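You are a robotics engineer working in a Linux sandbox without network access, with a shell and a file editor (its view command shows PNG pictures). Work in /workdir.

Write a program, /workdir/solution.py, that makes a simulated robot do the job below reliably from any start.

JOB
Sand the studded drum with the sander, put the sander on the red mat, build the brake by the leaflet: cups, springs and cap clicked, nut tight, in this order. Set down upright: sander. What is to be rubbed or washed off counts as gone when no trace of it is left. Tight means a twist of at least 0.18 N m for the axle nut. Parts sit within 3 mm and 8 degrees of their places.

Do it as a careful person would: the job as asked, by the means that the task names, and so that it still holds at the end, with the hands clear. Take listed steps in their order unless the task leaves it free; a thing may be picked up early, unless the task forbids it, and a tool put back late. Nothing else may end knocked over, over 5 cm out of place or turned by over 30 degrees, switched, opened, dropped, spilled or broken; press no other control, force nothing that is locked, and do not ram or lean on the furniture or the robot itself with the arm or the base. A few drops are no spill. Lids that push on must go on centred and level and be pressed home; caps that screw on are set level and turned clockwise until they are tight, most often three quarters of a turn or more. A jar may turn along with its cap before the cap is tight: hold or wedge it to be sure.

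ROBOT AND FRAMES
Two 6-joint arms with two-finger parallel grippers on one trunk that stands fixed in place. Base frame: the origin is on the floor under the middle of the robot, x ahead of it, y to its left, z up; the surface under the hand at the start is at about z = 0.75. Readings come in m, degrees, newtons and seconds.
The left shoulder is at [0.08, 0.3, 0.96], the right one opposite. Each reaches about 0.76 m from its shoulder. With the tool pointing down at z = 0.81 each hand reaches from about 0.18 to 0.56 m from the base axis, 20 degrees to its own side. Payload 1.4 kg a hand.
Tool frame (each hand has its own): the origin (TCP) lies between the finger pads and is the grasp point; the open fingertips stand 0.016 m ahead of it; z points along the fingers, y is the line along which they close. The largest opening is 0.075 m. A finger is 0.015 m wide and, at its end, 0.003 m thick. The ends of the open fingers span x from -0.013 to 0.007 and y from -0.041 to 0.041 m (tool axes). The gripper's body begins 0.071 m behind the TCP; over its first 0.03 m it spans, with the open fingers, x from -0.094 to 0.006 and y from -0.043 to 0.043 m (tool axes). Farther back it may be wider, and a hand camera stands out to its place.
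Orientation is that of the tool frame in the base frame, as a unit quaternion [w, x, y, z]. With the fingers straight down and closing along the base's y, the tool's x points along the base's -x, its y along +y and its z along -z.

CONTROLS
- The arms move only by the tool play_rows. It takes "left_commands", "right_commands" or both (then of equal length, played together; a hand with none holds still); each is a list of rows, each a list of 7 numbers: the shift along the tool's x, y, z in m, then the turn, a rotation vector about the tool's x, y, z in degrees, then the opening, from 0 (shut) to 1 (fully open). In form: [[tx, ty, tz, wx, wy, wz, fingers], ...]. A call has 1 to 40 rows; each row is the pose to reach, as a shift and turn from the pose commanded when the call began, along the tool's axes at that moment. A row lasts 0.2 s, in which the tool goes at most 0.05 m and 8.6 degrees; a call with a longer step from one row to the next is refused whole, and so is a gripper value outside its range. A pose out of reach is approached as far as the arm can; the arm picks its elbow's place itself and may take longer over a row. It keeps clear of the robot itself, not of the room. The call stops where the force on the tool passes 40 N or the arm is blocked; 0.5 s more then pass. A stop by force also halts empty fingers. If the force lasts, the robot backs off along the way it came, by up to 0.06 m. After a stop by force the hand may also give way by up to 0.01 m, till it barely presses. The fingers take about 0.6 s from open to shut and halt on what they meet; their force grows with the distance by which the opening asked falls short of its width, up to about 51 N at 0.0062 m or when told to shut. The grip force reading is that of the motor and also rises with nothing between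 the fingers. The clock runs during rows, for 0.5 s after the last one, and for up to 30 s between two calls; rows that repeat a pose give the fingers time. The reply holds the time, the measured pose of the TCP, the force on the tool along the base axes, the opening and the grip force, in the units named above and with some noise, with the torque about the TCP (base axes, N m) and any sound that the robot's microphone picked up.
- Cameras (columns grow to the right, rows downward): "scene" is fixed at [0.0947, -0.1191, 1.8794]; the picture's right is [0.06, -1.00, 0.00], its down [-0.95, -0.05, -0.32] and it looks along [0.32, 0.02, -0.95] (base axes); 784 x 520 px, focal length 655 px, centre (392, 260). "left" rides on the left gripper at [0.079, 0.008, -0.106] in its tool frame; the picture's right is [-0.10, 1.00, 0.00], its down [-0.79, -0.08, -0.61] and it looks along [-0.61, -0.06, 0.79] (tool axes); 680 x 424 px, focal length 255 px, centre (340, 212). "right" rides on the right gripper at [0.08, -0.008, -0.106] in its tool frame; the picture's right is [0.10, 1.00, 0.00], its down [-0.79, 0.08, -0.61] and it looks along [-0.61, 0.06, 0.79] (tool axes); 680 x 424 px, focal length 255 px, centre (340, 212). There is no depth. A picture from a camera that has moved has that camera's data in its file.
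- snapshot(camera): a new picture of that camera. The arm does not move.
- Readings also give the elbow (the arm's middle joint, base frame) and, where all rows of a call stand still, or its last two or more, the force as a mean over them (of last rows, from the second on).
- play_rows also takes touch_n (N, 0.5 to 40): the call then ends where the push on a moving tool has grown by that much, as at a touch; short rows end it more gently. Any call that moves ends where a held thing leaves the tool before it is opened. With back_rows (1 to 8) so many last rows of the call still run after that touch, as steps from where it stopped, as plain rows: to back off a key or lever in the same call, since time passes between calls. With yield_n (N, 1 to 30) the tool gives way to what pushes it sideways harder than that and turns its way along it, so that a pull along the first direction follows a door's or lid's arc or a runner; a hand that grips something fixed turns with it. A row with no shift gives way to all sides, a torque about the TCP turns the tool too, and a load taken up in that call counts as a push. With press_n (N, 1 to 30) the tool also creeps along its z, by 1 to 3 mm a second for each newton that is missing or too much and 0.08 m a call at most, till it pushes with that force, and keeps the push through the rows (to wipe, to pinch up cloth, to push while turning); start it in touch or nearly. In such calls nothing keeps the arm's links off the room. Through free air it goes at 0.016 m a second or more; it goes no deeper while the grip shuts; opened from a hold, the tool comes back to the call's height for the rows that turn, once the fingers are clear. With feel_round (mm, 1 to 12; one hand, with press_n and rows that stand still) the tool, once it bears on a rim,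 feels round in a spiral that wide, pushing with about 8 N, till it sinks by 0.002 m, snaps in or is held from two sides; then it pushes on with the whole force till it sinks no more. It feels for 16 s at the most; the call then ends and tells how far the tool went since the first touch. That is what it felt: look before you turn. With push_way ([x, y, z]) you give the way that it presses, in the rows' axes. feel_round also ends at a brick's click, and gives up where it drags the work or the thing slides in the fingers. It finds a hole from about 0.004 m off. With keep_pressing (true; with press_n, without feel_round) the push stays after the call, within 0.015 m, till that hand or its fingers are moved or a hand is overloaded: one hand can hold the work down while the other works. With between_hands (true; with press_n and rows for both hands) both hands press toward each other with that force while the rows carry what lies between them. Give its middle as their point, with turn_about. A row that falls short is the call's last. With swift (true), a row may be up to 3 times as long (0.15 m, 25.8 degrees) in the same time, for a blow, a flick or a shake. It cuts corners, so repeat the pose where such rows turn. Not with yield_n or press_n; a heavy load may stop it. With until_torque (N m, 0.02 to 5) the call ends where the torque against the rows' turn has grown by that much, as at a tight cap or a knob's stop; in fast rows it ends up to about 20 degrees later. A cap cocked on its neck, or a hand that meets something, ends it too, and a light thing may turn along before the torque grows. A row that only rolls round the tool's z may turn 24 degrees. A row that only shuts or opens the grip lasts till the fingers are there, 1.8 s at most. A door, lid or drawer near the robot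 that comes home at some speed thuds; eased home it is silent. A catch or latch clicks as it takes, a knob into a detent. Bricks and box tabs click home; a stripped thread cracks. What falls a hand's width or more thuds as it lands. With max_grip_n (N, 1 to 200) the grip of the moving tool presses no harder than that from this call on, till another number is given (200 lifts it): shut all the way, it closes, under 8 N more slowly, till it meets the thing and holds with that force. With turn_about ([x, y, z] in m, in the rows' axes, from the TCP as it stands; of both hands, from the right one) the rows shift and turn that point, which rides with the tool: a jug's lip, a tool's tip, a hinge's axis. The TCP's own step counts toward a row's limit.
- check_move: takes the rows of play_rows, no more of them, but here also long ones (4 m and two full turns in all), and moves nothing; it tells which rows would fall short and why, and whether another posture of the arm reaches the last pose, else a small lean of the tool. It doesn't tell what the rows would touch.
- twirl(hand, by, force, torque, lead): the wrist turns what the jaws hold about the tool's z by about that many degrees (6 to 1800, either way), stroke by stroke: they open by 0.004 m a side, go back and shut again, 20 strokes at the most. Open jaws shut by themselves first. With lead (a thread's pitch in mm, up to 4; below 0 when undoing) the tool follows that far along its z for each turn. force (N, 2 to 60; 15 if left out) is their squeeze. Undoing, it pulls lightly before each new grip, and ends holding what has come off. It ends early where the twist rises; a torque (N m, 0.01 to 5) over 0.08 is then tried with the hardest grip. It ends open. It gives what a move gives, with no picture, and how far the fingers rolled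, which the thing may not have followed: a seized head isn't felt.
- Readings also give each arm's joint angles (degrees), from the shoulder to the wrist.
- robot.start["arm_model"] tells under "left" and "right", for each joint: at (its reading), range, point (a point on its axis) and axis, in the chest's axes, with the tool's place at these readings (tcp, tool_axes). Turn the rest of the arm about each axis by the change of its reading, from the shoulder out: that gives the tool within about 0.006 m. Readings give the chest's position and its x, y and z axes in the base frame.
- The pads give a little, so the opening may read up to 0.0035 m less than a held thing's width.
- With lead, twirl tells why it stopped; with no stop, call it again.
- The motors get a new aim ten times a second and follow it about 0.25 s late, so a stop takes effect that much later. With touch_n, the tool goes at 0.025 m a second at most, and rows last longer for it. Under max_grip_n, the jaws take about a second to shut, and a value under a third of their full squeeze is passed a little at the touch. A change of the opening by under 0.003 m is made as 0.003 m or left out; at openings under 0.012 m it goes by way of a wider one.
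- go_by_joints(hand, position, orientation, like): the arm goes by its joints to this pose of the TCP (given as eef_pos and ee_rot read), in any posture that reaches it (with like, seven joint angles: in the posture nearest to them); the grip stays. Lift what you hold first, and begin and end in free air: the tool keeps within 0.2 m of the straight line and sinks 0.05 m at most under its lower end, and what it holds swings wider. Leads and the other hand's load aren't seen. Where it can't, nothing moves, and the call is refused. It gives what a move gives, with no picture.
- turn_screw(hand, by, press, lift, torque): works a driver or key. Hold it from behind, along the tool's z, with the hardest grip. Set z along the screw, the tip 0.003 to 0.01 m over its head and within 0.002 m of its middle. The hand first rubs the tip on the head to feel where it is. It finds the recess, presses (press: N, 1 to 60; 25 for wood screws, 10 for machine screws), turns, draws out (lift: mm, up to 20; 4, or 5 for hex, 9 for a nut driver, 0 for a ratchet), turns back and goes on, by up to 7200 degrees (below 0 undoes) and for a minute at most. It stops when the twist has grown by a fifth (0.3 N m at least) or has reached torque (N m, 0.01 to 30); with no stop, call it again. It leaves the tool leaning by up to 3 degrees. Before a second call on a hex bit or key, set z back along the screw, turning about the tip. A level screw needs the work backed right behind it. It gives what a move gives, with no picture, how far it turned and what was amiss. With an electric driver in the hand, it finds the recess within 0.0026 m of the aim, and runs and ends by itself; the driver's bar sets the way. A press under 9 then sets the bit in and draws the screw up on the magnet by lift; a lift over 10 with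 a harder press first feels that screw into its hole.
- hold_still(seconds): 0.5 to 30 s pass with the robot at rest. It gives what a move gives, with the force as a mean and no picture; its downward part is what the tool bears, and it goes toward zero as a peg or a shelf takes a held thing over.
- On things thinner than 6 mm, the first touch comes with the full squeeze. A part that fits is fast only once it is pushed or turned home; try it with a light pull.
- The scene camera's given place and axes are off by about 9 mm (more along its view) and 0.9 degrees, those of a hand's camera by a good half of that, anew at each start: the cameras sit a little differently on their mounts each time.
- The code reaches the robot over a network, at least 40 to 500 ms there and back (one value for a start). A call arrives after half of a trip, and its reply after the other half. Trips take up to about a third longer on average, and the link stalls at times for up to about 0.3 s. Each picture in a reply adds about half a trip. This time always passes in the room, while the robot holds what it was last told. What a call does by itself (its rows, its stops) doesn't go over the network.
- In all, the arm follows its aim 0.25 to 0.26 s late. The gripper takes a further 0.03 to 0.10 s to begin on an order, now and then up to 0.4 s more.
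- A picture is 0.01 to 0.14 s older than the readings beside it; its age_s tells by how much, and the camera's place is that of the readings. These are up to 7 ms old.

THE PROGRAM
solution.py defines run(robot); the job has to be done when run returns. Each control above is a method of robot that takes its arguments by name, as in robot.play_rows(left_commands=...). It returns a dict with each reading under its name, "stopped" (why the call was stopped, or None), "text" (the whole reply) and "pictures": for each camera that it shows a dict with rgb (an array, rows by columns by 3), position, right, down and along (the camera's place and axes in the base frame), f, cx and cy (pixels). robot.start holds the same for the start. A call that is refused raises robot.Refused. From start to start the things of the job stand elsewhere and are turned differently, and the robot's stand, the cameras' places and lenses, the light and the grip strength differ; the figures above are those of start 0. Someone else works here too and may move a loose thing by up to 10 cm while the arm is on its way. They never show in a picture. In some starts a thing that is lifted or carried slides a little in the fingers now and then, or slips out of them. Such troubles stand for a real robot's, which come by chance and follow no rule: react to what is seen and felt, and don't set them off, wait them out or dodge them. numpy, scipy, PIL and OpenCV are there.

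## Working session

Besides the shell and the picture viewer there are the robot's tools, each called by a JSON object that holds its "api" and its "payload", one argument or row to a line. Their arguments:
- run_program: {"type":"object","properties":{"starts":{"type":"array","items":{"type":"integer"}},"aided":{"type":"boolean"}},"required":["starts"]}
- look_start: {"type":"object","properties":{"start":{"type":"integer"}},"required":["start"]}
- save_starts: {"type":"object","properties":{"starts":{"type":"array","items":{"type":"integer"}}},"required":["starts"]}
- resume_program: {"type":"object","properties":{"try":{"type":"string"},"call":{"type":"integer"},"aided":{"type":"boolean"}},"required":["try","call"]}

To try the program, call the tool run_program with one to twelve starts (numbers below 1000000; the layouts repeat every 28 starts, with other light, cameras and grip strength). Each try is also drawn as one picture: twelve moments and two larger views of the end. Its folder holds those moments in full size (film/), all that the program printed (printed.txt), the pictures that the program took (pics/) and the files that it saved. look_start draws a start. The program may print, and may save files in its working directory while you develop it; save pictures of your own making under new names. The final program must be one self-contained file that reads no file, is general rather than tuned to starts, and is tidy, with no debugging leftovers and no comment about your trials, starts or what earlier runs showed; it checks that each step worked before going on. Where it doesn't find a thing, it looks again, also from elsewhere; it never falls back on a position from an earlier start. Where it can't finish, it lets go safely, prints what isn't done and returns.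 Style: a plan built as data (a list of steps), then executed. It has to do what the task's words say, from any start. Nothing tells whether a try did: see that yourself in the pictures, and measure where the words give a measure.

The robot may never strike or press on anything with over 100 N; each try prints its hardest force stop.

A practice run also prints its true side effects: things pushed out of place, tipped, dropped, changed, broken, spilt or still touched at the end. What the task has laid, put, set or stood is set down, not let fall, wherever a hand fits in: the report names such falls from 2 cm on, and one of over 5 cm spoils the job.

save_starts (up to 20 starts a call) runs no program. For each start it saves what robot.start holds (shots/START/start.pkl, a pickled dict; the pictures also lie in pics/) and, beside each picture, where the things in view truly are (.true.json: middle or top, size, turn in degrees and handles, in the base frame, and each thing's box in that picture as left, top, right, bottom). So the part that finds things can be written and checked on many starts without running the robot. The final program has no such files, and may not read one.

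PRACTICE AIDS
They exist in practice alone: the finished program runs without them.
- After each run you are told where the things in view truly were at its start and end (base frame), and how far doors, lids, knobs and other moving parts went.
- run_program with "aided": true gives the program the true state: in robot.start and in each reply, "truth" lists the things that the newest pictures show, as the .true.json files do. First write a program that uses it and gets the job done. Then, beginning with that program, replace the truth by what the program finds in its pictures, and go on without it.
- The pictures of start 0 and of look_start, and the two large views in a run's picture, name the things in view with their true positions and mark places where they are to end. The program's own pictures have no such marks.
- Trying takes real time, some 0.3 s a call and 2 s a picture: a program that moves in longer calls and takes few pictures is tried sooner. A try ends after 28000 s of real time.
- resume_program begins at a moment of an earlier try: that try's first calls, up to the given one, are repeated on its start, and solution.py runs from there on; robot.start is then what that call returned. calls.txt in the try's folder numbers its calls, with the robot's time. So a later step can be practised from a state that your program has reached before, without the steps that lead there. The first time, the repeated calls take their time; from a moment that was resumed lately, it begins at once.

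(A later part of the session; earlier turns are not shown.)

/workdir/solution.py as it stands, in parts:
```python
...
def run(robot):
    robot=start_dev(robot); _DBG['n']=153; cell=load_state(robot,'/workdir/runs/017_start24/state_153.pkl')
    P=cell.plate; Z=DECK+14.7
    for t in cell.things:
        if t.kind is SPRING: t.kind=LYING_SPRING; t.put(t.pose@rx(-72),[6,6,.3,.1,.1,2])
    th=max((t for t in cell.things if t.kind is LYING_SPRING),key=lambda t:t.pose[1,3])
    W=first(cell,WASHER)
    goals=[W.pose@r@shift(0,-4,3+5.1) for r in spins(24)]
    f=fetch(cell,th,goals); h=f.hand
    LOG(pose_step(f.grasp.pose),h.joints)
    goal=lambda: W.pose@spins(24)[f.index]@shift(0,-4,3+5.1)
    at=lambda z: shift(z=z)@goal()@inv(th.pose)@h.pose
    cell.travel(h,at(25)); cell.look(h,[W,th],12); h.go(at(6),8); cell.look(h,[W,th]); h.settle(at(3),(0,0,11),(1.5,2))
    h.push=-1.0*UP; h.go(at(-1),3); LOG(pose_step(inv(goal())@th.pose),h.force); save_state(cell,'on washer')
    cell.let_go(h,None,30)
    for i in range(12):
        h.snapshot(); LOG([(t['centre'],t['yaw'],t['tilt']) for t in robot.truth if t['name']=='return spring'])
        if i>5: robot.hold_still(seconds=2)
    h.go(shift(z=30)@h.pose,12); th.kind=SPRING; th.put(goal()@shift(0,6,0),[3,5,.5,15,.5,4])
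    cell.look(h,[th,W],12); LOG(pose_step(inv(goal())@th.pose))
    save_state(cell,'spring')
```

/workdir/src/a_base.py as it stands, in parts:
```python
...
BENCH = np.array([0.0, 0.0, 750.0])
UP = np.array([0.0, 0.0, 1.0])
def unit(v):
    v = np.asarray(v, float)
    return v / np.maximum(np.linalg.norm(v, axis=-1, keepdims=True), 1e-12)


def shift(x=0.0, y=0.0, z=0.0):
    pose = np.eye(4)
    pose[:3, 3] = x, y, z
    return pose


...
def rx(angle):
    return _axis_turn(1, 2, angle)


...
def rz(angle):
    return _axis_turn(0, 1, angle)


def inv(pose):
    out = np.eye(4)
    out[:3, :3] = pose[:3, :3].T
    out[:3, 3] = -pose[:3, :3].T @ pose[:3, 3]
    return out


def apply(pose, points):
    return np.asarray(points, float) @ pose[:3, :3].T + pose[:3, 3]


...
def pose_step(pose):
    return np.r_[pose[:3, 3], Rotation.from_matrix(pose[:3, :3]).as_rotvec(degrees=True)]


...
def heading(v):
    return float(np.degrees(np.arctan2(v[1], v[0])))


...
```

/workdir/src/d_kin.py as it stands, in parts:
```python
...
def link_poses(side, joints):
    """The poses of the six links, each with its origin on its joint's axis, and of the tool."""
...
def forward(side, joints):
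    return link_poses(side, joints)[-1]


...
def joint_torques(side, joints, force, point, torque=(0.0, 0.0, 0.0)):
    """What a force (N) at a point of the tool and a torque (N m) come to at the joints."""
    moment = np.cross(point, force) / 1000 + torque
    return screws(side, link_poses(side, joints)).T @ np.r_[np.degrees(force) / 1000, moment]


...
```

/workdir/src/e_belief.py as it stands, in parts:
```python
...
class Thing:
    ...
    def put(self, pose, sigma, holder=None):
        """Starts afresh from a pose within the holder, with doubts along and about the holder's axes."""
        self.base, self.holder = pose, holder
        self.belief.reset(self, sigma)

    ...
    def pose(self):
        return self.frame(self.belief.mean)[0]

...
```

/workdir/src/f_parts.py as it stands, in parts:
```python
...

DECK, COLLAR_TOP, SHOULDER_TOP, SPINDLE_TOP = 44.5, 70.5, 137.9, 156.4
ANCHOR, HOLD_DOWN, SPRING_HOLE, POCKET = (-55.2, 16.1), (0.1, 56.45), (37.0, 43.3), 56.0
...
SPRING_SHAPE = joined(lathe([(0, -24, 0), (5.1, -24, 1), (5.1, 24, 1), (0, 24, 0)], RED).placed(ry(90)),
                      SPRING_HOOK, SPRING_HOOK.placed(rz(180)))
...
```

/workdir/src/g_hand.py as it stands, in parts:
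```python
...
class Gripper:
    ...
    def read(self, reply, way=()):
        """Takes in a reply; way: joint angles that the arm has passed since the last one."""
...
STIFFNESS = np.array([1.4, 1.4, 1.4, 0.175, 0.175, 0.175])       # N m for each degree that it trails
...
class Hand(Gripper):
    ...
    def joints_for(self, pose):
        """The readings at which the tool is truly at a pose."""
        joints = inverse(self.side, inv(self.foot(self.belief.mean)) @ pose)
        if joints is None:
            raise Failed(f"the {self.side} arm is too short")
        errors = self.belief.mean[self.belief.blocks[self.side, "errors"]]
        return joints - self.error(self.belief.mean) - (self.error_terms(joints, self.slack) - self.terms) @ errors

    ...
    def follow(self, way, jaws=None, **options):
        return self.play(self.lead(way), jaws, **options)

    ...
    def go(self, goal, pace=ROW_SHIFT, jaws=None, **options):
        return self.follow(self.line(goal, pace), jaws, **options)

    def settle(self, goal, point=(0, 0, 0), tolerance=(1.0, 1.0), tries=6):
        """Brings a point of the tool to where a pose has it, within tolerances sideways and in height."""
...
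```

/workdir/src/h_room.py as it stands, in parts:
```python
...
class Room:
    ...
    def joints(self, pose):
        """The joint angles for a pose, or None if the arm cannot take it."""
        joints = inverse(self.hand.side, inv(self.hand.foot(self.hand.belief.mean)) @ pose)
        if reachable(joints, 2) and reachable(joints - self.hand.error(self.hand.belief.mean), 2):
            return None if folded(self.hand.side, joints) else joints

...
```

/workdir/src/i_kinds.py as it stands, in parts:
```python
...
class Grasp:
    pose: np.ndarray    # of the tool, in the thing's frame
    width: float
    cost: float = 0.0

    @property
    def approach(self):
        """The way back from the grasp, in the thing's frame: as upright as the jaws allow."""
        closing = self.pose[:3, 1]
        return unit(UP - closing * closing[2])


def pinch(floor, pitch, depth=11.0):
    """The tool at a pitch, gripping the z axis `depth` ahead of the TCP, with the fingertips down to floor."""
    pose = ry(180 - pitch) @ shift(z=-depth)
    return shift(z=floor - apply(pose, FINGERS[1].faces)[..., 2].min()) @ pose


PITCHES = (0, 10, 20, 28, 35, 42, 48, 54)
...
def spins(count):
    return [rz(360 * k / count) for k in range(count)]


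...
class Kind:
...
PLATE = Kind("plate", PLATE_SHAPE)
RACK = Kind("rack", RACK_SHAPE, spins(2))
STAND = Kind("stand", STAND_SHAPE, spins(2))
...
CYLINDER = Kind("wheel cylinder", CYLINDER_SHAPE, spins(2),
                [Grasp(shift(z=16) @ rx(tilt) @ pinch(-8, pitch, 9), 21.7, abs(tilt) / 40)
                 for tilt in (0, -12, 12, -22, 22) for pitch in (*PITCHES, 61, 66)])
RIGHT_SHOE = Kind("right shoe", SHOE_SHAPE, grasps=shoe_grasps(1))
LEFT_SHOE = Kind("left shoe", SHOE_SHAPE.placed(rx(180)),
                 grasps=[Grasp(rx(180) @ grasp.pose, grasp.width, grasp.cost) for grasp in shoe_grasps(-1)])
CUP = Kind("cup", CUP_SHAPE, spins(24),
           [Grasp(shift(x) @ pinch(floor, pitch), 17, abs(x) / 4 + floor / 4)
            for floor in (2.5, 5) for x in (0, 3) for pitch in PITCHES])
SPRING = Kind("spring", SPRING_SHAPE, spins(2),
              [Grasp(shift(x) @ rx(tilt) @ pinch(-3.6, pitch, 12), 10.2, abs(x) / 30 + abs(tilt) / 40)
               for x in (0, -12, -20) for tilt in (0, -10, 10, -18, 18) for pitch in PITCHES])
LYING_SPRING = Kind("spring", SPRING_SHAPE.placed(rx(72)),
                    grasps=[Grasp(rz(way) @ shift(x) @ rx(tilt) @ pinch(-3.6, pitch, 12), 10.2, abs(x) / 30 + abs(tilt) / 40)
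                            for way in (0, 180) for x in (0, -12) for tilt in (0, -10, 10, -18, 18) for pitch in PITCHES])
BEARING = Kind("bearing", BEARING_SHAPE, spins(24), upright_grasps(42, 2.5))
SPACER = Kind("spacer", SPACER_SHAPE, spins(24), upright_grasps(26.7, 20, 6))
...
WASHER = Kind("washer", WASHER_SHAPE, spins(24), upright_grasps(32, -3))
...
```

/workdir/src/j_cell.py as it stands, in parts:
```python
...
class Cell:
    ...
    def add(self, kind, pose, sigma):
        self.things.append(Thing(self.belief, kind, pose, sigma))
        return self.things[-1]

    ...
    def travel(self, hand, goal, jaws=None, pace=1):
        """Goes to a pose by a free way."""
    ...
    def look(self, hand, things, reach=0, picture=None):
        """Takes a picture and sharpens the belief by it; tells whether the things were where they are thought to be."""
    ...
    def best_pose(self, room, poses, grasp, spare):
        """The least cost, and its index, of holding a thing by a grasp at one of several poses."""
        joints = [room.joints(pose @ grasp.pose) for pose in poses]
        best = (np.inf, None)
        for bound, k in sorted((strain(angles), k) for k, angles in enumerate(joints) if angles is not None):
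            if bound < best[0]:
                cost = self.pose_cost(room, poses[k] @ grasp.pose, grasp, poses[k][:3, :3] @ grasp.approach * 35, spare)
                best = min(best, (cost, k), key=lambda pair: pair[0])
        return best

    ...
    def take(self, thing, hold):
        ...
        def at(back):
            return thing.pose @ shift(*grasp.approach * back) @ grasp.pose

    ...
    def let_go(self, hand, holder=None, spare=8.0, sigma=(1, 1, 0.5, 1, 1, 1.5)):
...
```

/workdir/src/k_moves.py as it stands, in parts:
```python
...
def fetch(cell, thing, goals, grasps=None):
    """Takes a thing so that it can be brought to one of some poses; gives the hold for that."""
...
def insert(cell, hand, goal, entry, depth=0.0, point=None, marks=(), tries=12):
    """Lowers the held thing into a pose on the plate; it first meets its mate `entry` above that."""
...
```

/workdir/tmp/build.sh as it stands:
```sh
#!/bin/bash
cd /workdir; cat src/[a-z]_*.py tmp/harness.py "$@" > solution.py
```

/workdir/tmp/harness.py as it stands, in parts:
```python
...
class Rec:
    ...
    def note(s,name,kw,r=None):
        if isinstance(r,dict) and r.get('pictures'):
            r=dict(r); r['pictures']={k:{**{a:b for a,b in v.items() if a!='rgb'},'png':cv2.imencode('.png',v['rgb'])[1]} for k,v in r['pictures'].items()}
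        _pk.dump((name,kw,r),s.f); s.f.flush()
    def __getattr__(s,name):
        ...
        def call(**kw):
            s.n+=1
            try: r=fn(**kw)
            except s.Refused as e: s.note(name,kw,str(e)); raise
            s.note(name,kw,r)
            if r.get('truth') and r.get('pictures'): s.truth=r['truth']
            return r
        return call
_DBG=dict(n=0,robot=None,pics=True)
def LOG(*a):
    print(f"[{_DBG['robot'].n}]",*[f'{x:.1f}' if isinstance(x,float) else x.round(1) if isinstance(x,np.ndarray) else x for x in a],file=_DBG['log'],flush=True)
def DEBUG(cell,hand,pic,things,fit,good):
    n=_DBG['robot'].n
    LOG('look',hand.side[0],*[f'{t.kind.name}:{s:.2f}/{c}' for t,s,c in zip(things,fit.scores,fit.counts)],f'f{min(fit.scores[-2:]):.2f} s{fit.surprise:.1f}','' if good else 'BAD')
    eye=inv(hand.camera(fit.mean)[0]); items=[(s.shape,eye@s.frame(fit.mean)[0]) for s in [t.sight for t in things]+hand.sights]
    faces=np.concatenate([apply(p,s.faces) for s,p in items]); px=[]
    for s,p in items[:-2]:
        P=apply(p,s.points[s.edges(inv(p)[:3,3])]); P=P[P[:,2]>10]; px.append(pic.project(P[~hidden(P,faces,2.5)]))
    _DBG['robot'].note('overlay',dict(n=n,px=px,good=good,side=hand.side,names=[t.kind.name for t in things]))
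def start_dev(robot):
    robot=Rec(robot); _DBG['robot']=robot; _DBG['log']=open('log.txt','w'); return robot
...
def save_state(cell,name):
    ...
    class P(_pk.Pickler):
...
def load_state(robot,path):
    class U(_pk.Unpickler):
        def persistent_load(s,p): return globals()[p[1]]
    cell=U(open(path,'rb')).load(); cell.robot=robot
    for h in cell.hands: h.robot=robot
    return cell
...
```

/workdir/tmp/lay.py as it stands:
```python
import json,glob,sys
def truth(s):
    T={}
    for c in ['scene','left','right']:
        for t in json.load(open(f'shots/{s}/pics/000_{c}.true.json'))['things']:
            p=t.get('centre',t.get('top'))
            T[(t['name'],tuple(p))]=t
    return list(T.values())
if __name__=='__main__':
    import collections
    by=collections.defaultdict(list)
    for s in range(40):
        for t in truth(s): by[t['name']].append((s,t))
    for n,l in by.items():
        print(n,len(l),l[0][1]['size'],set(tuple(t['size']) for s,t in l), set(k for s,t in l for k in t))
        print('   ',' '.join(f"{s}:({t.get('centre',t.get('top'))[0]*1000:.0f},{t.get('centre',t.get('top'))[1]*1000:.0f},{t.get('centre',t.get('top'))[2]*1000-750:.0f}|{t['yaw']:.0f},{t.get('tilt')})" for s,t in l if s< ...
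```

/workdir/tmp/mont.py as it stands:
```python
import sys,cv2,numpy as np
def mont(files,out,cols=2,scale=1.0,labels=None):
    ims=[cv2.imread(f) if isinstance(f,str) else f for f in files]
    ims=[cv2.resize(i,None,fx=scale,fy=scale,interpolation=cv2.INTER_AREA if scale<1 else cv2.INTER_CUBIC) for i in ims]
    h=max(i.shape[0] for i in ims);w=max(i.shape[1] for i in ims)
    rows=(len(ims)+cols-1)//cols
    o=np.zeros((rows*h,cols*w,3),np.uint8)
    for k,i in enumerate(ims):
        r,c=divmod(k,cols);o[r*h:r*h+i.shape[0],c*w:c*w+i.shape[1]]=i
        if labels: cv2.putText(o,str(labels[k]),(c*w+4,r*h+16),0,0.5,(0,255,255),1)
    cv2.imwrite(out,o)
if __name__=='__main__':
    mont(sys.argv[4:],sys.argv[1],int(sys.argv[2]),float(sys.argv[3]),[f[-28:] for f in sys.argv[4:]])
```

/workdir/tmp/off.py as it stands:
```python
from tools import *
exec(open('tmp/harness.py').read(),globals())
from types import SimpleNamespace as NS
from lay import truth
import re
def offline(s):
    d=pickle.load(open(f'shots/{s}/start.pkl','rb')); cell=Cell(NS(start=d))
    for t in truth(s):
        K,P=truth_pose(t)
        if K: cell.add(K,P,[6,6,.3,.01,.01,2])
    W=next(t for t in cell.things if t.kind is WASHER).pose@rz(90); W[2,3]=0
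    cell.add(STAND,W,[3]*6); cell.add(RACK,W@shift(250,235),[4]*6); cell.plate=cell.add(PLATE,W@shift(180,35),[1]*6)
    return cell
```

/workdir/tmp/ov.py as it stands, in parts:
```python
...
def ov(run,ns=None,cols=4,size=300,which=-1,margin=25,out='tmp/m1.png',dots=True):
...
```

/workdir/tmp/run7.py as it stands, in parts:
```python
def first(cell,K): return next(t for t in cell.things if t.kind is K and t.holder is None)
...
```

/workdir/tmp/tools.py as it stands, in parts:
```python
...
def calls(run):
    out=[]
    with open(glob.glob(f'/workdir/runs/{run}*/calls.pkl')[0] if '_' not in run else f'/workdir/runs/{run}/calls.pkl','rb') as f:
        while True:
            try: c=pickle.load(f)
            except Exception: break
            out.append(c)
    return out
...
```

```bash
cd /workdir && cat runs/018_start24/log.txt; python - <<'EOF'
import sys; sys.path.insert(0,'tmp')
from ov import *
ov('018_start24',None,cols=3,size=380)
EOF
```

```text
Traceback (most recent call last):
  File "<stdin>", line 3, in <module>
  File "/workdir/tmp/ov.py", line 16, in ov
    mont(ims,out,min(cols,len(ims)))
    ~~~~^^^^^^^^^^^^^^^^^^^^^^^^^^^^
  File "/workdir/tmp/mont.py", line 5, in mont
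    h=max(i.shape[0] for i in ims);w=max(i.shape[1] for i in ims)
ValueError: max() iterable argument is empty
```

```bash
cd /workdir && echo 'def first(cell,K): return next(t for t in cell.things if t.kind is K and t.holder is None)' >> tmp/harness.py && tmp/build.sh tmp/run8.py; python -m pyflakes solution.py 2>&1 | head
```

```text
python3.13: No module named pyflakes
```

{"api": "resume_program", "payload": {
  "try": "runs/017_start24",
  "call": 153,
  "aided": true
}}

```text
start 24: the program ran to its end; ended at 273 s after 37 calls; force stops 0; side effects: none; picture: runs/019_start24/film.png
truly, at the start (base frame, m): sander middle [0.343, -0.138, 0.768], turned -103.0 degrees; studded drum middle [0.55, -0.166, 0.798], turned 51.0 degrees; red mat top [0.36, -0.27, 0.755], turned -90.0 degrees; wheel cylinder middle [0.366, 0.378, 0.763], turned 72.0 degrees; relined shoe middle [0.484, 0.415, 0.764], turned 77.0 degrees; wheel bearing middle [0.345, 0.108, 0.756], turned -36.0 degrees; relined shoe middle [0.422, 0.275, 0.764], turned -97.0 degrees; wheel bearing middle [0.406, 0.184, 0.756], turned 49.0 degrees; spacer tube middle [0.425, 0.061, 0.772], turned -174.0 degrees; axle washer middle [0.365, 0.035, 0.763], turned -90.0 degrees; hold-down cup middle [0.533, 0.488, 0.756], turned -8.0 degrees; hold-down cup middle [0.375, 0.44, 0.756], turned -128.0 degrees; return spring middle [0.653, 0.217, 0.754], turned -140.0 degrees; return spring middle [0.625, 0.376, 0.754], turned -17.0 degrees; axle nut middle [0.384, -0.025, 0.756], turned -144.0 degrees; dust cap middle [0.639, 0.47, 0.765], turned 4.0 degrees
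truly, at the end (base frame, m): sander middle [0.343, -0.138, 0.768], turned -103.0 degrees; studded drum middle [0.55, -0.166, 0.798], turned 51.0 degrees; red mat top [0.36, -0.27, 0.755], turned -90.0 degrees; wheel cylinder middle [0.601, 0.07, 0.809], turned -89.0 degrees; relined shoe middle [0.545, 0.109, 0.809], turned 90.0 degrees; wheel bearing middle [0.345, 0.108, 0.756], turned -36.0 degrees; relined shoe middle [0.544, 0.03, 0.809], turned -90.0 degrees; spacer tube middle [0.425, 0.061, 0.772], turned -174.0 degrees; axle washer middle [0.366, 0.034, 0.763], turned -90.0 degrees; hold-down cup middle [0.533, 0.488, 0.756], turned -8.0 degrees; hold-down cup middle [0.545, 0.126, 0.817], turned 120.0 degrees; return spring middle [0.653, 0.217, 0.754], turned -140.0 degrees; return spring middle [0.365, 0.039, 0.767], turned -44.0 degrees; axle nut middle [0.384, -0.025, 0.756], turned -144.0 degrees; dust cap middle [0.639, 0.47, 0.765], turned 4.0 degrees; cork-lined disc middle [0.455, -0.56, 0.819], turned 0.0 degrees
```

```bash
cd /workdir && cat > tmp/last.sh <<'EOF'
#!/bin/bash
# last.sh [run] [ns] [opts]: log + overlays
cd /workdir; R=${1:--}; [ "$R" = "-" ] && R=$(ls runs | tail -1); cat runs/$R/log.txt
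python - <<PY
import sys; sys.path.insert(0,'tmp')
from ov import *
ov('$R',${2:-None},${3:-cols=5,size=240})
PY
EOF
chmod +x tmp/last.sh; tmp/last.sh - None cols=3,size=380
```

```text
[0] fetch spring 9 120 1.7 1.3
[2] look l spring:0.80/154 f0.82 s0.9 
[4] look l spring:0.79/152 f0.79 s2.0 
[8] took spring left off [ 1.5 -0.  -0.1  0.   0.1 -0.3] opening 9.4 [-2.1 -0.4  1.5]
[10] look l spring:0.78/102 f0.82 s1.8 
[10] [ -5.6   0.   13.4   0.  152.    0. ] [-10.8  61.2  54.3  38.9  74.4 -24. ]
[12] look l washer:0.76/80 spring:0.70/98 f0.81 s2.5 
[14] look l washer:0.81/59 spring:0.70/97 f0.82 s2.1 
[15] [-1.6 -0.2  0.3  0.2  0.6  0. ] [-0.3 -0.8  4. ]
[15] saved on washer 168
[18] [([0.365, 0.039, 0.767], -44.0, 60)]
[19] [([0.365, 0.039, 0.767], -44.0, 60)]
[20] [([0.365, 0.039, 0.767], -44.0, 60)]
[21] [([0.365, 0.039, 0.767], -44.0, 60)]
[22] [([0.365, 0.039, 0.767], -44.0, 60)]
[23] [([0.365, 0.039, 0.767], -44.0, 60)]
[24] [([0.365, 0.039, 0.767], -44.0, 60)]
[26] [([0.365, 0.039, 0.767], -44.0, 60)]
[28] [([0.365, 0.039, 0.767], -44.0, 60)]
[30] [([0.365, 0.039, 0.767], -44.0, 60)]
[32] [([0.365, 0.039, 0.767], -44.0, 60)]
[34] [([0.365, 0.039, 0.767], -44.0, 60)]
[37] look l spring:0.59/134 washer:0.77/57 f0.81 s3.3 
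[37] [-3.6  3.   0.   2.4  2.4  0.2]
[37] saved spring 190
```

View /workdir/tmp/m1.png

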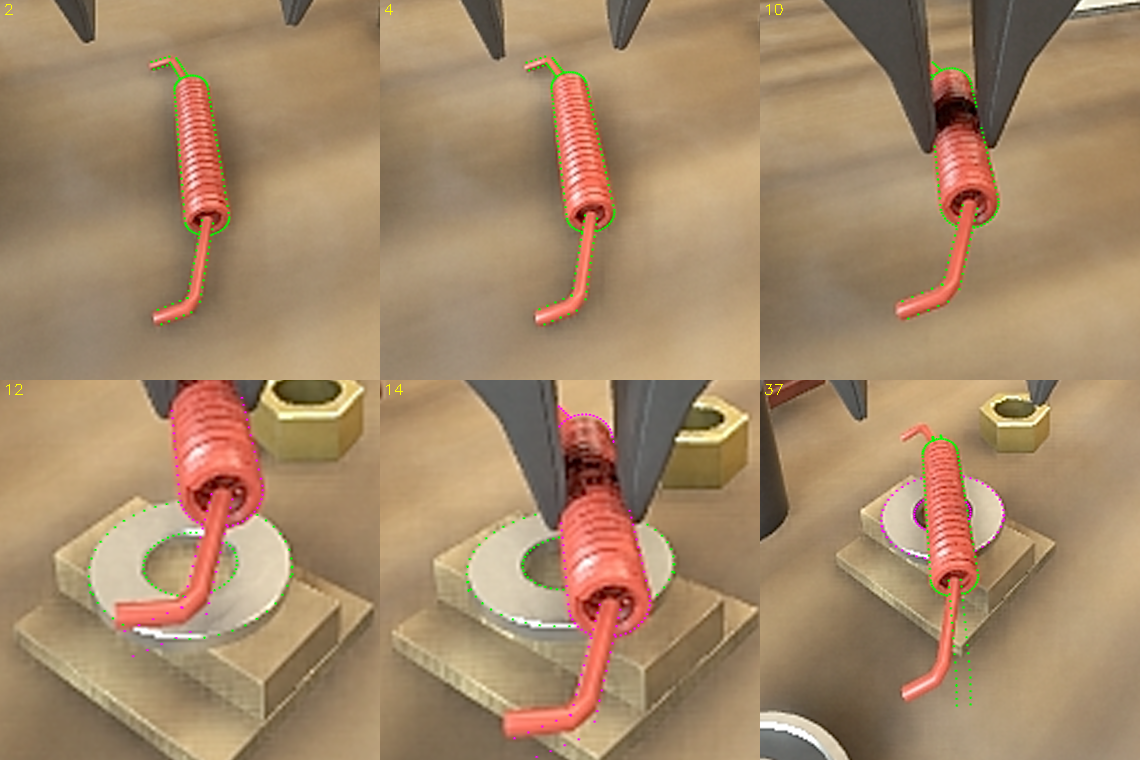

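```bash
cd /workdir && python - <<'EOF'
import sys; sys.path.insert(0,'tmp')
from tools import *
n=0
for name,kw,r in calls('019_start24'):
    if name not in('overlay','start'): n+=1
    if isinstance(r,dict) and r.get('truth') and n<20:
        print(n,name,[(t['centre'],t['yaw'],t['tilt']) for t in r['truth'] if t['name']=='return spring' and (t['yaw']!=-140)], r.get('left_opening'),r.get('left_grip_force'),r.get('heard'))
EOF
```

```text
0 start [([0.625, 0.376, 0.754], -17.0, 72)] 0.0207 0.1 None
1 play_rows [([0.625, 0.376, 0.754], -17.0, 72)] 0.0437 0.1 None
2 snapshot [([0.625, 0.376, 0.754], -17.0, 72)] None None None
3 play_rows [([0.625, 0.376, 0.754], -17.0, 72)] 0.0246 0.1 None
4 snapshot [([0.625, 0.376, 0.754], -17.0, 72)] None None None
5 play_rows [([0.625, 0.376, 0.754], -17.0, 72)] 0.0246 0.0 None
6 play_rows [([0.625, 0.376, 0.754], -17.0, 72)] 0.0246 0.0 None
7 play_rows [([0.625, 0.376, 0.754], -17.0, 72)] 0.0246 0.0 None
8 play_rows [([0.625, 0.376, 0.754], -17.0, 72)] 0.0094 59.9 None
9 play_rows [([0.625, 0.377, 0.785], -17.0, 72)] 0.0094 60.1 None
10 snapshot [([0.625, 0.377, 0.785], -17.0, 72)] None None None
11 play_rows [([0.366, 0.035, 0.794], -44.0, 93)] 0.0085 59.9 None
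12 snapshot [([0.366, 0.035, 0.794], -44.0, 93)] None None None
13 play_rows [([0.364, 0.037, 0.775], -44.0, 93)] 0.0085 59.7 None
14 snapshot [([0.364, 0.037, 0.775], -44.0, 93)] None None None
15 play_rows [([0.364, 0.037, 0.771], -44.0, 92)] 0.0085 60.6 None
16 play_rows [([0.364, 0.037, 0.771], -44.0, 92)] 0.0085 59.9 None
17 play_rows [([0.365, 0.039, 0.767], -44.0, 60)] 0.0384 0.0 None
18 snapshot [([0.365, 0.039, 0.767], -44.0, 60)] None None None
19 snapshot [([0.365, 0.039, 0.767], -44.0, 60)] None None None
```

```bash
cd /workdir && python - <<'EOF'
s=open('src/i_kinds.py').read()
a=s.index('    @property\n    def approach'); b=s.index('def pinch')
s=s[:a].rstrip()+'''


def way_back(pose):
    """The way back from a pose of the tool: as upright as the jaws allow."""
    closing = pose[:3, 1]
    return unit(UP - closing * closing[2])


'''+s[b:]
a=s.index('LYING_SPRING = Kind'); b=s.index('BEARING = Kind')
s=s[:a]+s[b:]
a=s.index('SPRING = Kind'); b=s.index('BEARING = Kind')
s=s[:a]+'''SPRING = Kind("spring", SPRING_SHAPE, spins(2),
              [Grasp(shift(x) @ rx(roll) @ pinch(floor, pitch, 13), 9.6, abs(x) / 30 + (3 + floor) / 2)
               for x in (0, -12, -20, 12, 20) for roll in (-90, -30, 30, 90) for floor in (-3, -1.5) for pitch in (*PITCHES, 61)])
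'''+s[b:]
open('src/i_kinds.py','w').write(s)
s=open('src/j_cell.py').read()
s=s.replace("poses[k][:3, :3] @ grasp.approach * 35","way_back(poses[k] @ grasp.pose) * 35")
s=s.replace("return thing.pose @ shift(*grasp.approach * back) @ grasp.pose","return shift(*way_back(thing.pose @ grasp.pose) * back) @ thing.pose @ grasp.pose")
open('src/j_cell.py','w').write(s)
s=open('src/f_parts.py').read()
s=s.replace('''DECK, COLLAR_TOP, SHOULDER_TOP, SPINDLE_TOP = 44.5, 70.5, 137.9, 156.4''','''DECK, COLLAR_TOP, SHOULDER_TOP, SPINDLE_TOP = 44.5, 70.5, 137.9, 156.4''')
open('src/f_parts.py','w').write(s)
EOF
cat > tmp/feas.py <<'EOF'
from off import *
Z=DECK+14.7
SEQ=[(CYLINDER,[shift(POCKET,0,DECK)@rz(a) for a in (90,-90)]),(RIGHT_SHOE,[shift(z=Z)]),(LEFT_SHOE,[shift(z=Z)]),
 *[(CUP,[shift(HOLD_DOWN[0],s*HOLD_DOWN[1],Z+1.4)@r for r in spins(24)]) for s in (-1,1)],
 *[(SPRING,[shift(s*37,0,Z+7.8)@rz(a) for a in (90,-90)]) for s in (1,-1)]]
seen=set()
PAR=[(x,roll,fl,p) for x in (0,-12,-20,12,20) for roll in (-30,-20,-10,0,10,20,30) for fl in (-3,) for p in (*PITCHES,61)]
GR=[Grasp(shift(x)@rx(roll)@pinch(fl,p,13),9.6) for x,roll,fl,p in PAR]
for s in range(28):
    cell=offline(s); P=cell.plate; key=tuple(P.pose[:2,3].round())
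    if key in seen: continue
    seen.add(key); o=[]
    cell.things=[t for t in cell.things if t.kind in (PLATE,RACK,STAND)]
    for K,goals in SEQ:
        if K is SPRING:
          for h in cell.hands:
            room=cell.room(h); c=[(cell.best_pose(room,[P.pose@g for g in goals],g,3)[0],i) for i,g in enumerate(GR)]
            for sel in (lambda p:abs(p[1])==30,lambda p:abs(p[1])<30):
                m=min(x for x in c if sel(PAR[x[1]])); p=PAR[m[1]]
                o.append(f'{h.side[0]}{m[0]:.1f}({p[0]},{p[1]},{p[3]})' if m[0]<99 else '-')
          o.append('|')
        cell.add(K,P.pose@goals[0],[1]*6)
    print(s,*map(int,key),*o,flush=True)
EOF
export OMP_NUM_THREADS=1; time python tmp/feas.py
```

```text
0 545 20 l0.9(-20,30,48) l1.2(-20,20,48) r0.8(-20,-30,48) r1.1(-20,-20,48) | l0.5(0,30,20) l0.4(0,20,10) r0.6(0,-30,20) r0.4(0,-20,10) |
1 545 70 l0.9(-20,30,48) l1.2(-20,20,48) r0.7(-20,-30,48) r1.0(-20,-20,48) | l0.6(0,30,20) l0.4(0,20,10) r0.6(0,-30,20) r0.4(0,-20,20) |
2 445 120 l1.0(-20,30,48) l1.3(-20,20,48) r0.6(-20,-30,48) r0.9(-20,-20,48) | l0.5(0,30,20) l0.4(0,20,10) r0.6(0,-30,20) r0.3(0,-20,28) |
3 495 220 l1.2(-20,30,48) l1.5(-20,20,48) r0.5(-20,-30,48) r1.2(-20,-20,61) | l0.8(0,30,20) l0.6(0,20,10) r0.9(0,-30,35) r0.5(0,-20,42) |
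4 595 120 l1.0(-20,30,48) l1.3(-20,20,48) r1.5(-20,-30,48) - | l0.7(0,30,20) l0.5(0,20,10) r0.9(0,-30,28) r0.8(0,-20,42) |
6 495 120 l1.0(-20,30,48) l1.3(-20,20,48) r0.6(-20,-30,48) r0.9(-20,-20,48) | l0.6(0,30,20) l0.5(0,20,10) r0.6(0,-30,20) r0.3(0,-20,20) |
8 495 20 l0.8(-20,30,48) l1.1(-20,20,48) r0.8(-20,-30,48) r1.1(-20,-20,48) | l0.5(0,30,20) l0.4(0,20,20) r0.6(0,-30,20) r0.4(0,-20,20) |
10 495 70 l0.9(-20,30,48) l1.2(-20,20,48) r0.7(-20,-30,48) r1.0(-20,-20,48) | l0.5(0,30,20) l0.4(0,20,10) r0.6(0,-30,20) r0.3(0,-20,20) |
14 545 120 l1.0(-20,30,48) l1.3(-20,20,48) r0.7(-20,-30,48) r1.1(-20,-20,48) | l0.6(0,30,20) l0.5(0,20,10) r0.6(0,-30,20) r0.5(0,-20,28) |
17 545 -30 l0.8(-20,30,48) l1.1(-20,20,48) r0.9(-20,-30,48) r1.2(-20,-20,48) | l0.5(0,30,20) l0.4(0,20,20) r0.6(0,-30,20) r0.4(0,-20,10) |
18 495 170 l1.1(-20,30,48) l1.4(-20,20,48) r0.6(-20,-30,48) r0.9(-20,-20,48) | l0.7(0,30,20) l0.5(0,20,10) r0.7(0,-30,28) r0.4(0,-20,35) |
20 495 -80 l0.7(-20,30,48) l1.0(-20,20,48) r0.9(-20,-30,48) r1.2(-20,-20,48) | l0.5(0,30,28) l0.3(0,20,20) r0.6(0,-30,20) r0.4(0,-20,10) |
22 442 399 l0.9(-20,30,48) l1.2(-20,20,48) - - | l0.6(0,30,20) l0.4(0,20,20) - - |
25 545 170 l1.1(-20,30,48) l1.4(-20,20,48) r0.7(-20,-30,48) r1.5(-20,-20,61) | l0.7(0,30,20) l0.5(0,20,10) r0.9(0,-30,28) r0.6(0,-20,42) |
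real	0m40.497s
user	0m39.956s
sys	0m0.146s
```

```bash
cd /workdir && cat > tmp/run8.py <<'EOF'
def press(cell,h,point,F=(6,12,18,24,28),pitches=(20,28,35,10,42),without=()):
    room=cell.room(h,without); best=(np.inf,None)
    for p in pitches:
        g=Grasp(pinch(0,p,15),0); c,k=cell.best_pose(room,[shift(*point)@r for r in spins(24)],g,0)
        if c<best[0]: best=(c,shift(*point)@spins(24)[k]@g.pose)
    LOG('press',best[0]); goal=best[1]
    cell.travel(h,shift(z=20)@goal,0); h.go(shift(z=4)@goal,8); h.settle(shift(z=3)@goal,(0,0,15),(1,2))
    h.bears=np.array([0,0,16.]); h.push=-2*UP; h.go(goal,3)
    for f in F:
        h.push=-f*UP; q=h.joints_for(goal); tr=h.follow([q,q])
        LOG(f,tr,h.force,(h.pose-goal)[:3,3],h.reply.get('heard'))
        if h.reply.get('heard'): break
    h.push=np.zeros(3); h.follow([h.joints]*2); h.go(shift(z=40)@h.pose,12)
def run(robot):
    robot=start_dev(robot); _DBG['n']=190; cell=load_state(robot,'/workdir/runs/019_start24/state_190.pkl')
    P=cell.plate; Z=DECK+14.7; h=cell.hands[0]
    sp=min((t for t in cell.things if t.kind is SPRING),key=lambda t:t.pose[0,3]); W=first(cell,WASHER)
    sp.put(shift(*sp.pose[:2,3],19.8)@rz(heading(sp.pose[:3,0]))@rx(60),[2,2,.5,3,3,2]); cell.look(h,[sp,W]); LOG(pose_step(rz(-heading(sp.pose[:3,0]))@sp.pose))
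    th=first(cell,CUP); CUP.grasps=[Grasp(pinch(8.5,p,13),17) for p in PITCHES]
    goals=[shift(HOLD_DOWN[0],-HOLD_DOWN[1],Z+1.8+5.5)@r for r in spins(24)]
    f=fetch(cell,th,[P.pose@g for g in goals]); h=f.hand; goal=goals[f.index]
    LOG(pose_step(f.grasp.pose),h.joints)
    insert(cell,h,goal,3,-1)
    cell.let_go(h,P,5); h.go(shift(z=25)@h.pose,12); th.put(shift(z=-3.5)@goal,[.5,.5,1.5,2,2,1],P); cell.look(h,[P,th]); LOG('end',pose_step(inv(P.pose@goal)@th.pose))
    press(cell,h,apply(th.pose,[0,0,12]),without=[th])
    th.put(shift(z=-5)@goal,[.5,.5,1.5,2,2,1],P); cell.look(h,[P,th]); LOG('end',pose_step(inv(P.pose@goal)@th.pose))
    save_state(cell,'cup')
    goals=[shift(-37,0,Z+7.8)@rz(a) for a in (90,-90)]
    f=fetch(cell,sp,[P.pose@g for g in goals]); h=f.hand; goal=goals[f.index]
    LOG(pose_step(f.grasp.pose),h.joints); save_state(cell,'spring held')
    insert(cell,h,goal,7)
    save_state(cell,'spring in')
    q=h.joints.copy()
    for F in (6,12,16,20,24,28):
        h.push=-F*UP; tr=h.follow([q,q])
        LOG(F,tr,h.force,apply(inv(P.pose@goal)@sp.pose,[0,0,0]),h.reply.get('heard'))
        if h.reply.get('heard'): break
    cell.look(h,[P,sp])
    h.push=np.zeros(3); h.follow([h.joints]*2)
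    cell.let_go(h,P,5); h.go(shift(*way_back(h.pose)*40)@h.pose,12); cell.look(h,[P,sp]); LOG('end',pose_step(inv(P.pose@goal)@sp.pose))
    save_state(cell,'spring')
EOF
python - <<'EOF'
s=open('/workdir/tmp/harness.py').read()
s=s.replace("""    _DBG['robot'].note('overlay'""","""    if TRUTH: LOG('   T',*[(t['name'][:6],(np.array(t['centre'])*1000-BENCH).astype(int).tolist(),t['yaw'],t['tilt']) for t in _DBG['robot'].truth or [] if 'centre' in t and any(th.kind.name.split()[-1] in t['name'] and np.linalg.norm(np.array(t['centre'])*1000-BENCH-apply(th.pose,th.kind.middle))<30 for th in things if th.kind is not PLATE)])
    _DBG['robot'].note('overlay'""").replace("_DBG=dict(","TRUTH=True\n_DBG=dict(")
s=s.replace("if r.get('truth') and r.get('pictures'): s.truth=r['truth']","if r.get('truth'): s.truth=r['truth']\n            if r.get('heard'): LOG('HEARD',r['heard'])")
open('/workdir/tmp/harness.py','w').write(s)
EOF
tmp/build.sh tmp/run8.py
```

```text
(no output)
```

{"api": "resume_program", "payload": {
  "try": "runs/019_start24",
  "call": 190,
  "aided": true
}}

```text
start 24: the program crashed; ended at 273 s after 0 calls; force stops 0; side effects: none; picture: runs/020_start24/film.png
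truly, at the start (base frame, m): sander middle [0.343, -0.138, 0.768], turned -103.0 degrees; studded drum middle [0.55, -0.166, 0.798], turned 51.0 degrees; red mat top [0.36, -0.27, 0.755], turned -90.0 degrees; wheel cylinder middle [0.366, 0.378, 0.763], turned 72.0 degrees; relined shoe middle [0.484, 0.415, 0.764], turned 77.0 degrees; wheel bearing middle [0.345, 0.108, 0.756], turned -36.0 degrees; relined shoe middle [0.422, 0.275, 0.764], turned -97.0 degrees; wheel bearing middle [0.406, 0.184, 0.756], turned 49.0 degrees; spacer tube middle [0.425, 0.061, 0.772], turned -174.0 degrees; axle washer middle [0.365, 0.035, 0.763], turned -90.0 degrees; hold-down cup middle [0.533, 0.488, 0.756], turned -8.0 degrees; hold-down cup middle [0.375, 0.44, 0.756], turned -128.0 degrees; return spring middle [0.653, 0.217, 0.754], turned -140.0 degrees; return spring middle [0.625, 0.376, 0.754], turned -17.0 degrees; axle nut middle [0.384, -0.025, 0.756], turned -144.0 degrees; dust cap middle [0.639, 0.47, 0.765], turned 4.0 degrees
truly, at the end (base frame, m): sander middle [0.343, -0.138, 0.768], turned -103.0 degrees; studded drum middle [0.55, -0.166, 0.798], turned 51.0 degrees; red mat top [0.36, -0.27, 0.755], turned -90.0 degrees; wheel cylinder middle [0.601, 0.07, 0.809], turned -89.0 degrees; relined shoe middle [0.545, 0.109, 0.809], turned 90.0 degrees; wheel bearing middle [0.345, 0.108, 0.756], turned -36.0 degrees; relined shoe middle [0.544, 0.03, 0.809], turned -90.0 degrees; spacer tube middle [0.425, 0.061, 0.772], turned -174.0 degrees; axle washer middle [0.365, 0.035, 0.763], turned -90.0 degrees; hold-down cup middle [0.533, 0.488, 0.756], turned -8.0 degrees; hold-down cup middle [0.545, 0.126, 0.817], turned 120.0 degrees; return spring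 middle [0.653, 0.217, 0.754], turned -140.0 degrees; return spring middle [0.365, 0.04, 0.767], turned -44.0 degrees; axle nut middle [0.384, -0.025, 0.756], turned -144.0 degrees; dust cap middle [0.639, 0.47, 0.765], turned 4.0 degrees; cork-lined disc middle [0.455, -0.56, 0.819], turned 0.0 degrees
Traceback (most recent call last):
  File "solution.py", line 1458, in run
    robot=start_dev(robot); _DBG['n']=190; cell=load_state(robot,'/workdir/runs/019_start24/state_190.pkl')
                                                ~~~~~~~~~~^^^^^^^^^^^^^^^^^^^^^^^^^^^^^^^^^^^^^^^^^^^^^^^^^
  File "solution.py", line 1417, in load_state
    cell=U(open(path,'rb')).load(); cell.robot=robot
  File "solution.py", line 1416, in persistent_load
    def persistent_load(s,p): return globals()[p[1]]
                                     ~~~~~~~~~^^^^^^
KeyError: 'LYING_SPRING'
```

```bash
cd /workdir && tmp/last.sh - None cols=6,size=200
```

```text
Traceback (most recent call last):
  File "<stdin>", line 3, in <module>
  File "/workdir/tmp/ov.py", line 16, in ov
    mont(ims,out,min(cols,len(ims)))
    ~~~~^^^^^^^^^^^^^^^^^^^^^^^^^^^^
  File "/workdir/tmp/mont.py", line 5, in mont
    h=max(i.shape[0] for i in ims);w=max(i.shape[1] for i in ims)
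ValueError: max() iterable argument is empty
```

```bash
cd /workdir && sed -i '1i LYING_SPRING = Kind("spring", SPRING_SHAPE.placed(rx(72)))' tmp/run8.py && python - <<'EOF'
s=open('/workdir/tmp/run8.py').read()
s=s.replace("    sp=min(","    for t in cell.things:\n        if t.kind is LYING_SPRING: t.kind=SPRING; t.base=t.base@rx(72)\n    sp=min(")
open('/workdir/tmp/run8.py','w').write(s)
EOF
tmp/build.sh tmp/run8.py
```

```text
(no output)
```

{"api": "resume_program", "payload": {
  "try": "runs/019_start24",
  "call": 190,
  "aided": true
}}

```text
start 24: the program crashed; ended at 343 s after 50 calls; force stops 0; side effects: br spring1 is still touched; picture: runs/021_start24/film.png
truly, at the start (base frame, m): sander middle [0.343, -0.138, 0.768], turned -103.0 degrees; studded drum middle [0.55, -0.166, 0.798], turned 51.0 degrees; red mat top [0.36, -0.27, 0.755], turned -90.0 degrees; wheel cylinder middle [0.366, 0.378, 0.763], turned 72.0 degrees; relined shoe middle [0.484, 0.415, 0.764], turned 77.0 degrees; wheel bearing middle [0.345, 0.108, 0.756], turned -36.0 degrees; relined shoe middle [0.422, 0.275, 0.764], turned -97.0 degrees; wheel bearing middle [0.406, 0.184, 0.756], turned 49.0 degrees; spacer tube middle [0.425, 0.061, 0.772], turned -174.0 degrees; axle washer middle [0.365, 0.035, 0.763], turned -90.0 degrees; hold-down cup middle [0.533, 0.488, 0.756], turned -8.0 degrees; hold-down cup middle [0.375, 0.44, 0.756], turned -128.0 degrees; return spring middle [0.653, 0.217, 0.754], turned -140.0 degrees; return spring middle [0.625, 0.376, 0.754], turned -17.0 degrees; axle nut middle [0.384, -0.025, 0.756], turned -144.0 degrees; dust cap middle [0.639, 0.47, 0.765], turned 4.0 degrees
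truly, at the end (base frame, m): sander middle [0.343, -0.138, 0.768], turned -103.0 degrees; studded drum middle [0.55, -0.166, 0.798], turned 51.0 degrees; red mat top [0.36, -0.27, 0.755], turned -90.0 degrees; wheel cylinder middle [0.601, 0.07, 0.809], turned -89.0 degrees; relined shoe middle [0.545, 0.109, 0.809], turned 90.0 degrees; wheel bearing middle [0.345, 0.108, 0.756], turned -36.0 degrees; relined shoe middle [0.544, 0.03, 0.809], turned -90.0 degrees; wheel bearing middle [0.406, 0.184, 0.756], turned 49.0 degrees; spacer tube middle [0.425, 0.061, 0.772], turned -174.0 degrees; axle washer middle [0.365, 0.035, 0.763], turned -90.0 degrees; hold-down cup middle [0.545, 0.014, 0.817], turned -45.0 degrees; hold-down cup middle [0.545, 0.126, 0.817], turned 120.0 degrees; return spring middle [0.653, 0.217, 0.754], turned -140.0 degrees; return spring middle [0.274, -0.039, 0.81], turned 16.0 degrees; axle nut middle [0.384, -0.025, 0.756], turned -144.0 degrees; dust cap middle [0.639, 0.47, 0.765], turned 4.0 degrees
Traceback (most recent call last):
  File "solution.py", line 1475, in run
    f=fetch(cell,sp,[P.pose@g for g in goals]); h=f.hand; goal=goals[f.index]
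  File "solution.py", line 1319, in fetch
    set_down(cell, take.hand, pose)
    ~~~~~~~~^^^^^^^^^^^^^^^^^^^^^^^
  File "solution.py", line 1289, in set_down
    cell.travel(hand, hand_at(25))
    ~~~~~~~~~~~^^^^^^^^^^^^^^^^^^^
  File "solution.py", line 1131, in travel
    raise Failed(f"the {hand.side} hand was stopped: {trouble}")
<run_path>.Failed: the left hand was stopped: row 19 (row 19: the arm would meet the robot's body; short by 0.006 m and 0.0 degrees)
```

```bash
cd /workdir && tmp/last.sh - None cols=6,size=200
```

```text
[1] look l spring:0.79/152 washer:0.77/56 f0.81 s2.2 
[1]    T ('axle w', [365, 35, 13], -90.0, 0) ('return', [365, 40, 17], -44.0, 60)
[1] [229.7 281.1  19.8  59.7   0.7  -0.4]
[1] fetch cup 8 10 1.6 1.2
[3] look l cup:0.79/120 f0.76 s0.7 
[3]    T ('hold-d', [533, 488, 6], -8.0, 0)
[5] look l cup:0.75/122 f0.83 s1.7 
[5]    T ('hold-d', [533, 488, 6], -8.0, 0)
[7] took cup left off [-1.3 -0.8 -0.1  0.2 -0.   0.2] opening 15.6 [-0.5 -0.5  1.8]
[9] look l cup:0.56/102 f0.83 s4.3 
[9]    T ('hold-d', [534, 488, 42], -8.0, 0)
[9] [ -9.7   0.   23.3   0.  132.    0. ] [-23.1  35.1 112.8 -16.   85.9   0.8]
[11] look l plate:0.66/270 cup:0.63/103 f0.82 s4.1 
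[11]    T ('hold-d', [545, 15, 97], -46.0, 5)
[13] look l plate:0.61/297 cup:0.67/103 f0.83 s5.0 
[13]    T ('hold-d', [545, 17, 81], -46.0, 6)
[19] tap [-0.6  0.6  4. ] [-0.8 -0.  -4.5] [ 0.5 -0.9  3.2]
[20] in [-0.6  0.  -3.9] [ 0.  -0.3 -0.1]
[21] look l plate:0.64/283 cup:0.75/83 f0.80 s3.8 
[21]    T ('hold-d', [545, 14, 69], -46.0, 6)
[21] in [-1.1 -0.2 -4.9] [-0.   0.9 -0.1]
[25] look l plate:0.60/254 cup:0.81/122 f0.83 s5.2 
[25]    T ('hold-d', [545, 14, 68], -50.0, 0)
[25] end [-0.2 -0.  -4.7  0.2 -0.4  0. ]
[25] press 0.3
[29] 6 None [-0.7  0.3  7. ] [ 0.2  0.7 -0.1] None
[30] 12 None [-1.2  1.7 14.4] [-1.2  0.5 -1.5] None
[31] 18 stopped in row 2 (left hand): the arm was blocked (hand on something outside); the commanded pose is now the measured one [ 1.  -0.8  0.5] [ 8.7 -4.2  9.6] None
[32] HEARD snap
[32] 24 stopped in row 6 (left hand): the arm was blocked; the commanded pose is now the measured one [-2.1  2.5  4.3] [ 8.5 -3.5  4.5] snap
[35] look l plate:0.60/248 cup:0.82/120 f0.64 s2.1 
[35]    T ('hold-d', [545, 14, 67], -45.0, 0)
[35] end [-0.1  0.1 -5.6  0.3 -0.5 -0. ]
[35] saved cup 225
[35] fetch spring 45 64 inf 0.4
[37] look l spring:0.80/153 f0.59 s1.1 
[37]    T ('return', [365, 40, 17], -44.0, 60)
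[39] look l spring:0.80/149 f0.64 s3.3 
[39]    T ('return', [365, 40, 17], -44.0, 60)
[47] took spring left off [-0.9 -0.1  0.9  0.  -0.7  0.3] opening 8.3 [-0.1 -0.2  0.4]
[49] look l spring:0.78/76 f0.80 s2.3 
[49]    T ('return', [361, 42, 49], -42.0, 60)
```

```bash
cd /workdir && python - <<'EOF'
import sys; sys.path.insert(0,'tmp')
from tools import *
for run,ns in (('017_start24',(27,29,30)),('021_start24',(30,31,32,50))):
  n=0; last=None
  for name,kw,r in calls(run):
    if name not in('overlay','start'): n+=1
    if n in ns and name=='play_rows':
        print(run,n,np.array(kw['left_commands'])[-1]*[1e3,1e3,1e3,1,1,1,1],len(kw['left_commands']),r['left_joint angles'],r['left_eef_pos'],r['left_elbow'])
q=np.array([16.5,60.5,47,66.9,68.2,-70.8])
for q,F in ((q,28),):
    T=forward('left',q); d=joint_torques('left',q,-F*UP,T[:3,3])/STIFFNESS; print(d,pose_step(inv(T)@forward('left',q+d)))
n=0
for name,kw,r in calls('021_start24'):
    if name not in('overlay','start'): n+=1
    if n==30 and name=='play_rows':
        q=np.delete(r['left_joint angles'],2); T=forward('left',q)
        for F in (12,18,24):
            d=joint_torques('left',q,-F*UP,apply(T,[0,0,16]))/STIFFNESS; print(F,d,pose_step(inv(T)@forward('left',q+d)))
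    if n==50 and name=='play_rows': print(r['text'][:300]); q=np.delete(r['left_joint angles'],2); print([l[:3,3].round() for l in link_poses('left',q)])
EOF
grep -l "robot's body" runs/*/calls.pkl runs/*/log.pkl 2>/dev/null
```

```text
017_start24 27 [17.12 -6.24 20.4   3.15  1.69 -0.89  0.  ] 2 [16.5, 61.1, 0.0, 45.7, 67.7, 68.1, -70.8] [0.5443, 0.132, 0.8298] [0.301, 0.2289, 1.0878]
017_start24 29 [ 2.54 -6.1   5.22  0.74  0.92 -0.84  0.  ] 2 [16.7, 60.2, 0.0, 47.8, 66.2, 68.2, -70.4] [0.5425, 0.1312, 0.8283] [0.2991, 0.2282, 1.0909]
017_start24 30 [ 9.17 -2.99  7.31  1.63  1.14 -0.11  0.  ] 2 [16.5, 60.5, 0.0, 47.0, 66.9, 68.2, -70.8] [0.5434, 0.1329, 0.8289] [0.3, 0.2288, 1.0901]
021_start24 30 [50.27  5.06  9.05 -0.82  8.72  2.21  0.  ] 3 [32.3, 43.5, 0.0, 85.1, 12.2, 98.8, 14.0] [0.5326, 0.0192, 0.8332] [0.2301, 0.1919, 1.1521]
021_start24 31 [39.71 10.23 10.4  -1.46  7.2  -0.21  0.  ] 2 [32.1, 43.1, 0.0, 85.1, 9.9, 99.3, 14.1] [0.5422, 0.0167, 0.8419] [0.23, 0.1929, 1.153]
021_start24 32 [208.04  46.5   -6.98  -6.57  36.61   4.31   0.  ] 6 [32.0, 43.2, 0.0, 86.9, 7.6, 99.4, 14.5] [0.5407, 0.0186, 0.8343] [0.2301, 0.1929, 1.1521]
021_start24 50 [  60.73 -109.66   86.61  -29.73  -25.17  -44.37    0.  ] 21 [65.1, 14.6, 0.0, 136.3, -4.1, 112.0, 83.8] [0.2435, -0.0432, 0.8235] [0.0962, 0.222, 1.2151]
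[ 0.    9.82  5.22  1.5   3.7  -0.21] [ 66.43 -54.68  82.13  13.5    8.56  -5.44]
12 [ 0.    4.62  3.07  8.82 -0.92 -0.11] [94.24 18.94 11.59 -3.05 16.08  2.51]
18 [ 0.    6.93  4.6  13.23 -1.39 -0.17] [139.29  29.24   8.96  -4.57  24.13   3.66]
24 [ 0.    9.25  6.13 17.64 -1.85 -0.23] [182.05  39.79   1.13  -6.11  32.19   4.75]
clock: 343.1
left_eef_pos: [0.2435, -0.0432, 0.8235]
left_ee_rot: [0.251, -0.207, 0.919, -0.222]
left_ft_force: [-0.1, 0.1, 2.4]
left_wrist_torque: [0.09, 0.07, -0.05]
left_opening: 0.0083
left_grip_force: 60.1
left_joint angles: [65.1, 14.6, 0.0, 136.3, -4.1, 112.0, 83.8]
left_elbow: [0.0962, 0.222
[array([ 60., 300., 210.]), array([ 68., 282., 210.]), array([ 96., 221., 465.]), array([169.,  66., 281.]), array([186.,  29., 219.]), array([186.,  29., 219.]), array([243., -43.,  73.])]
runs/010_start2/calls.pkl
runs/011_start0/calls.pkl
runs/012_start17/calls.pkl
runs/012_start24/calls.pkl
runs/012_start7/calls.pkl
runs/021_start24/calls.pkl
```

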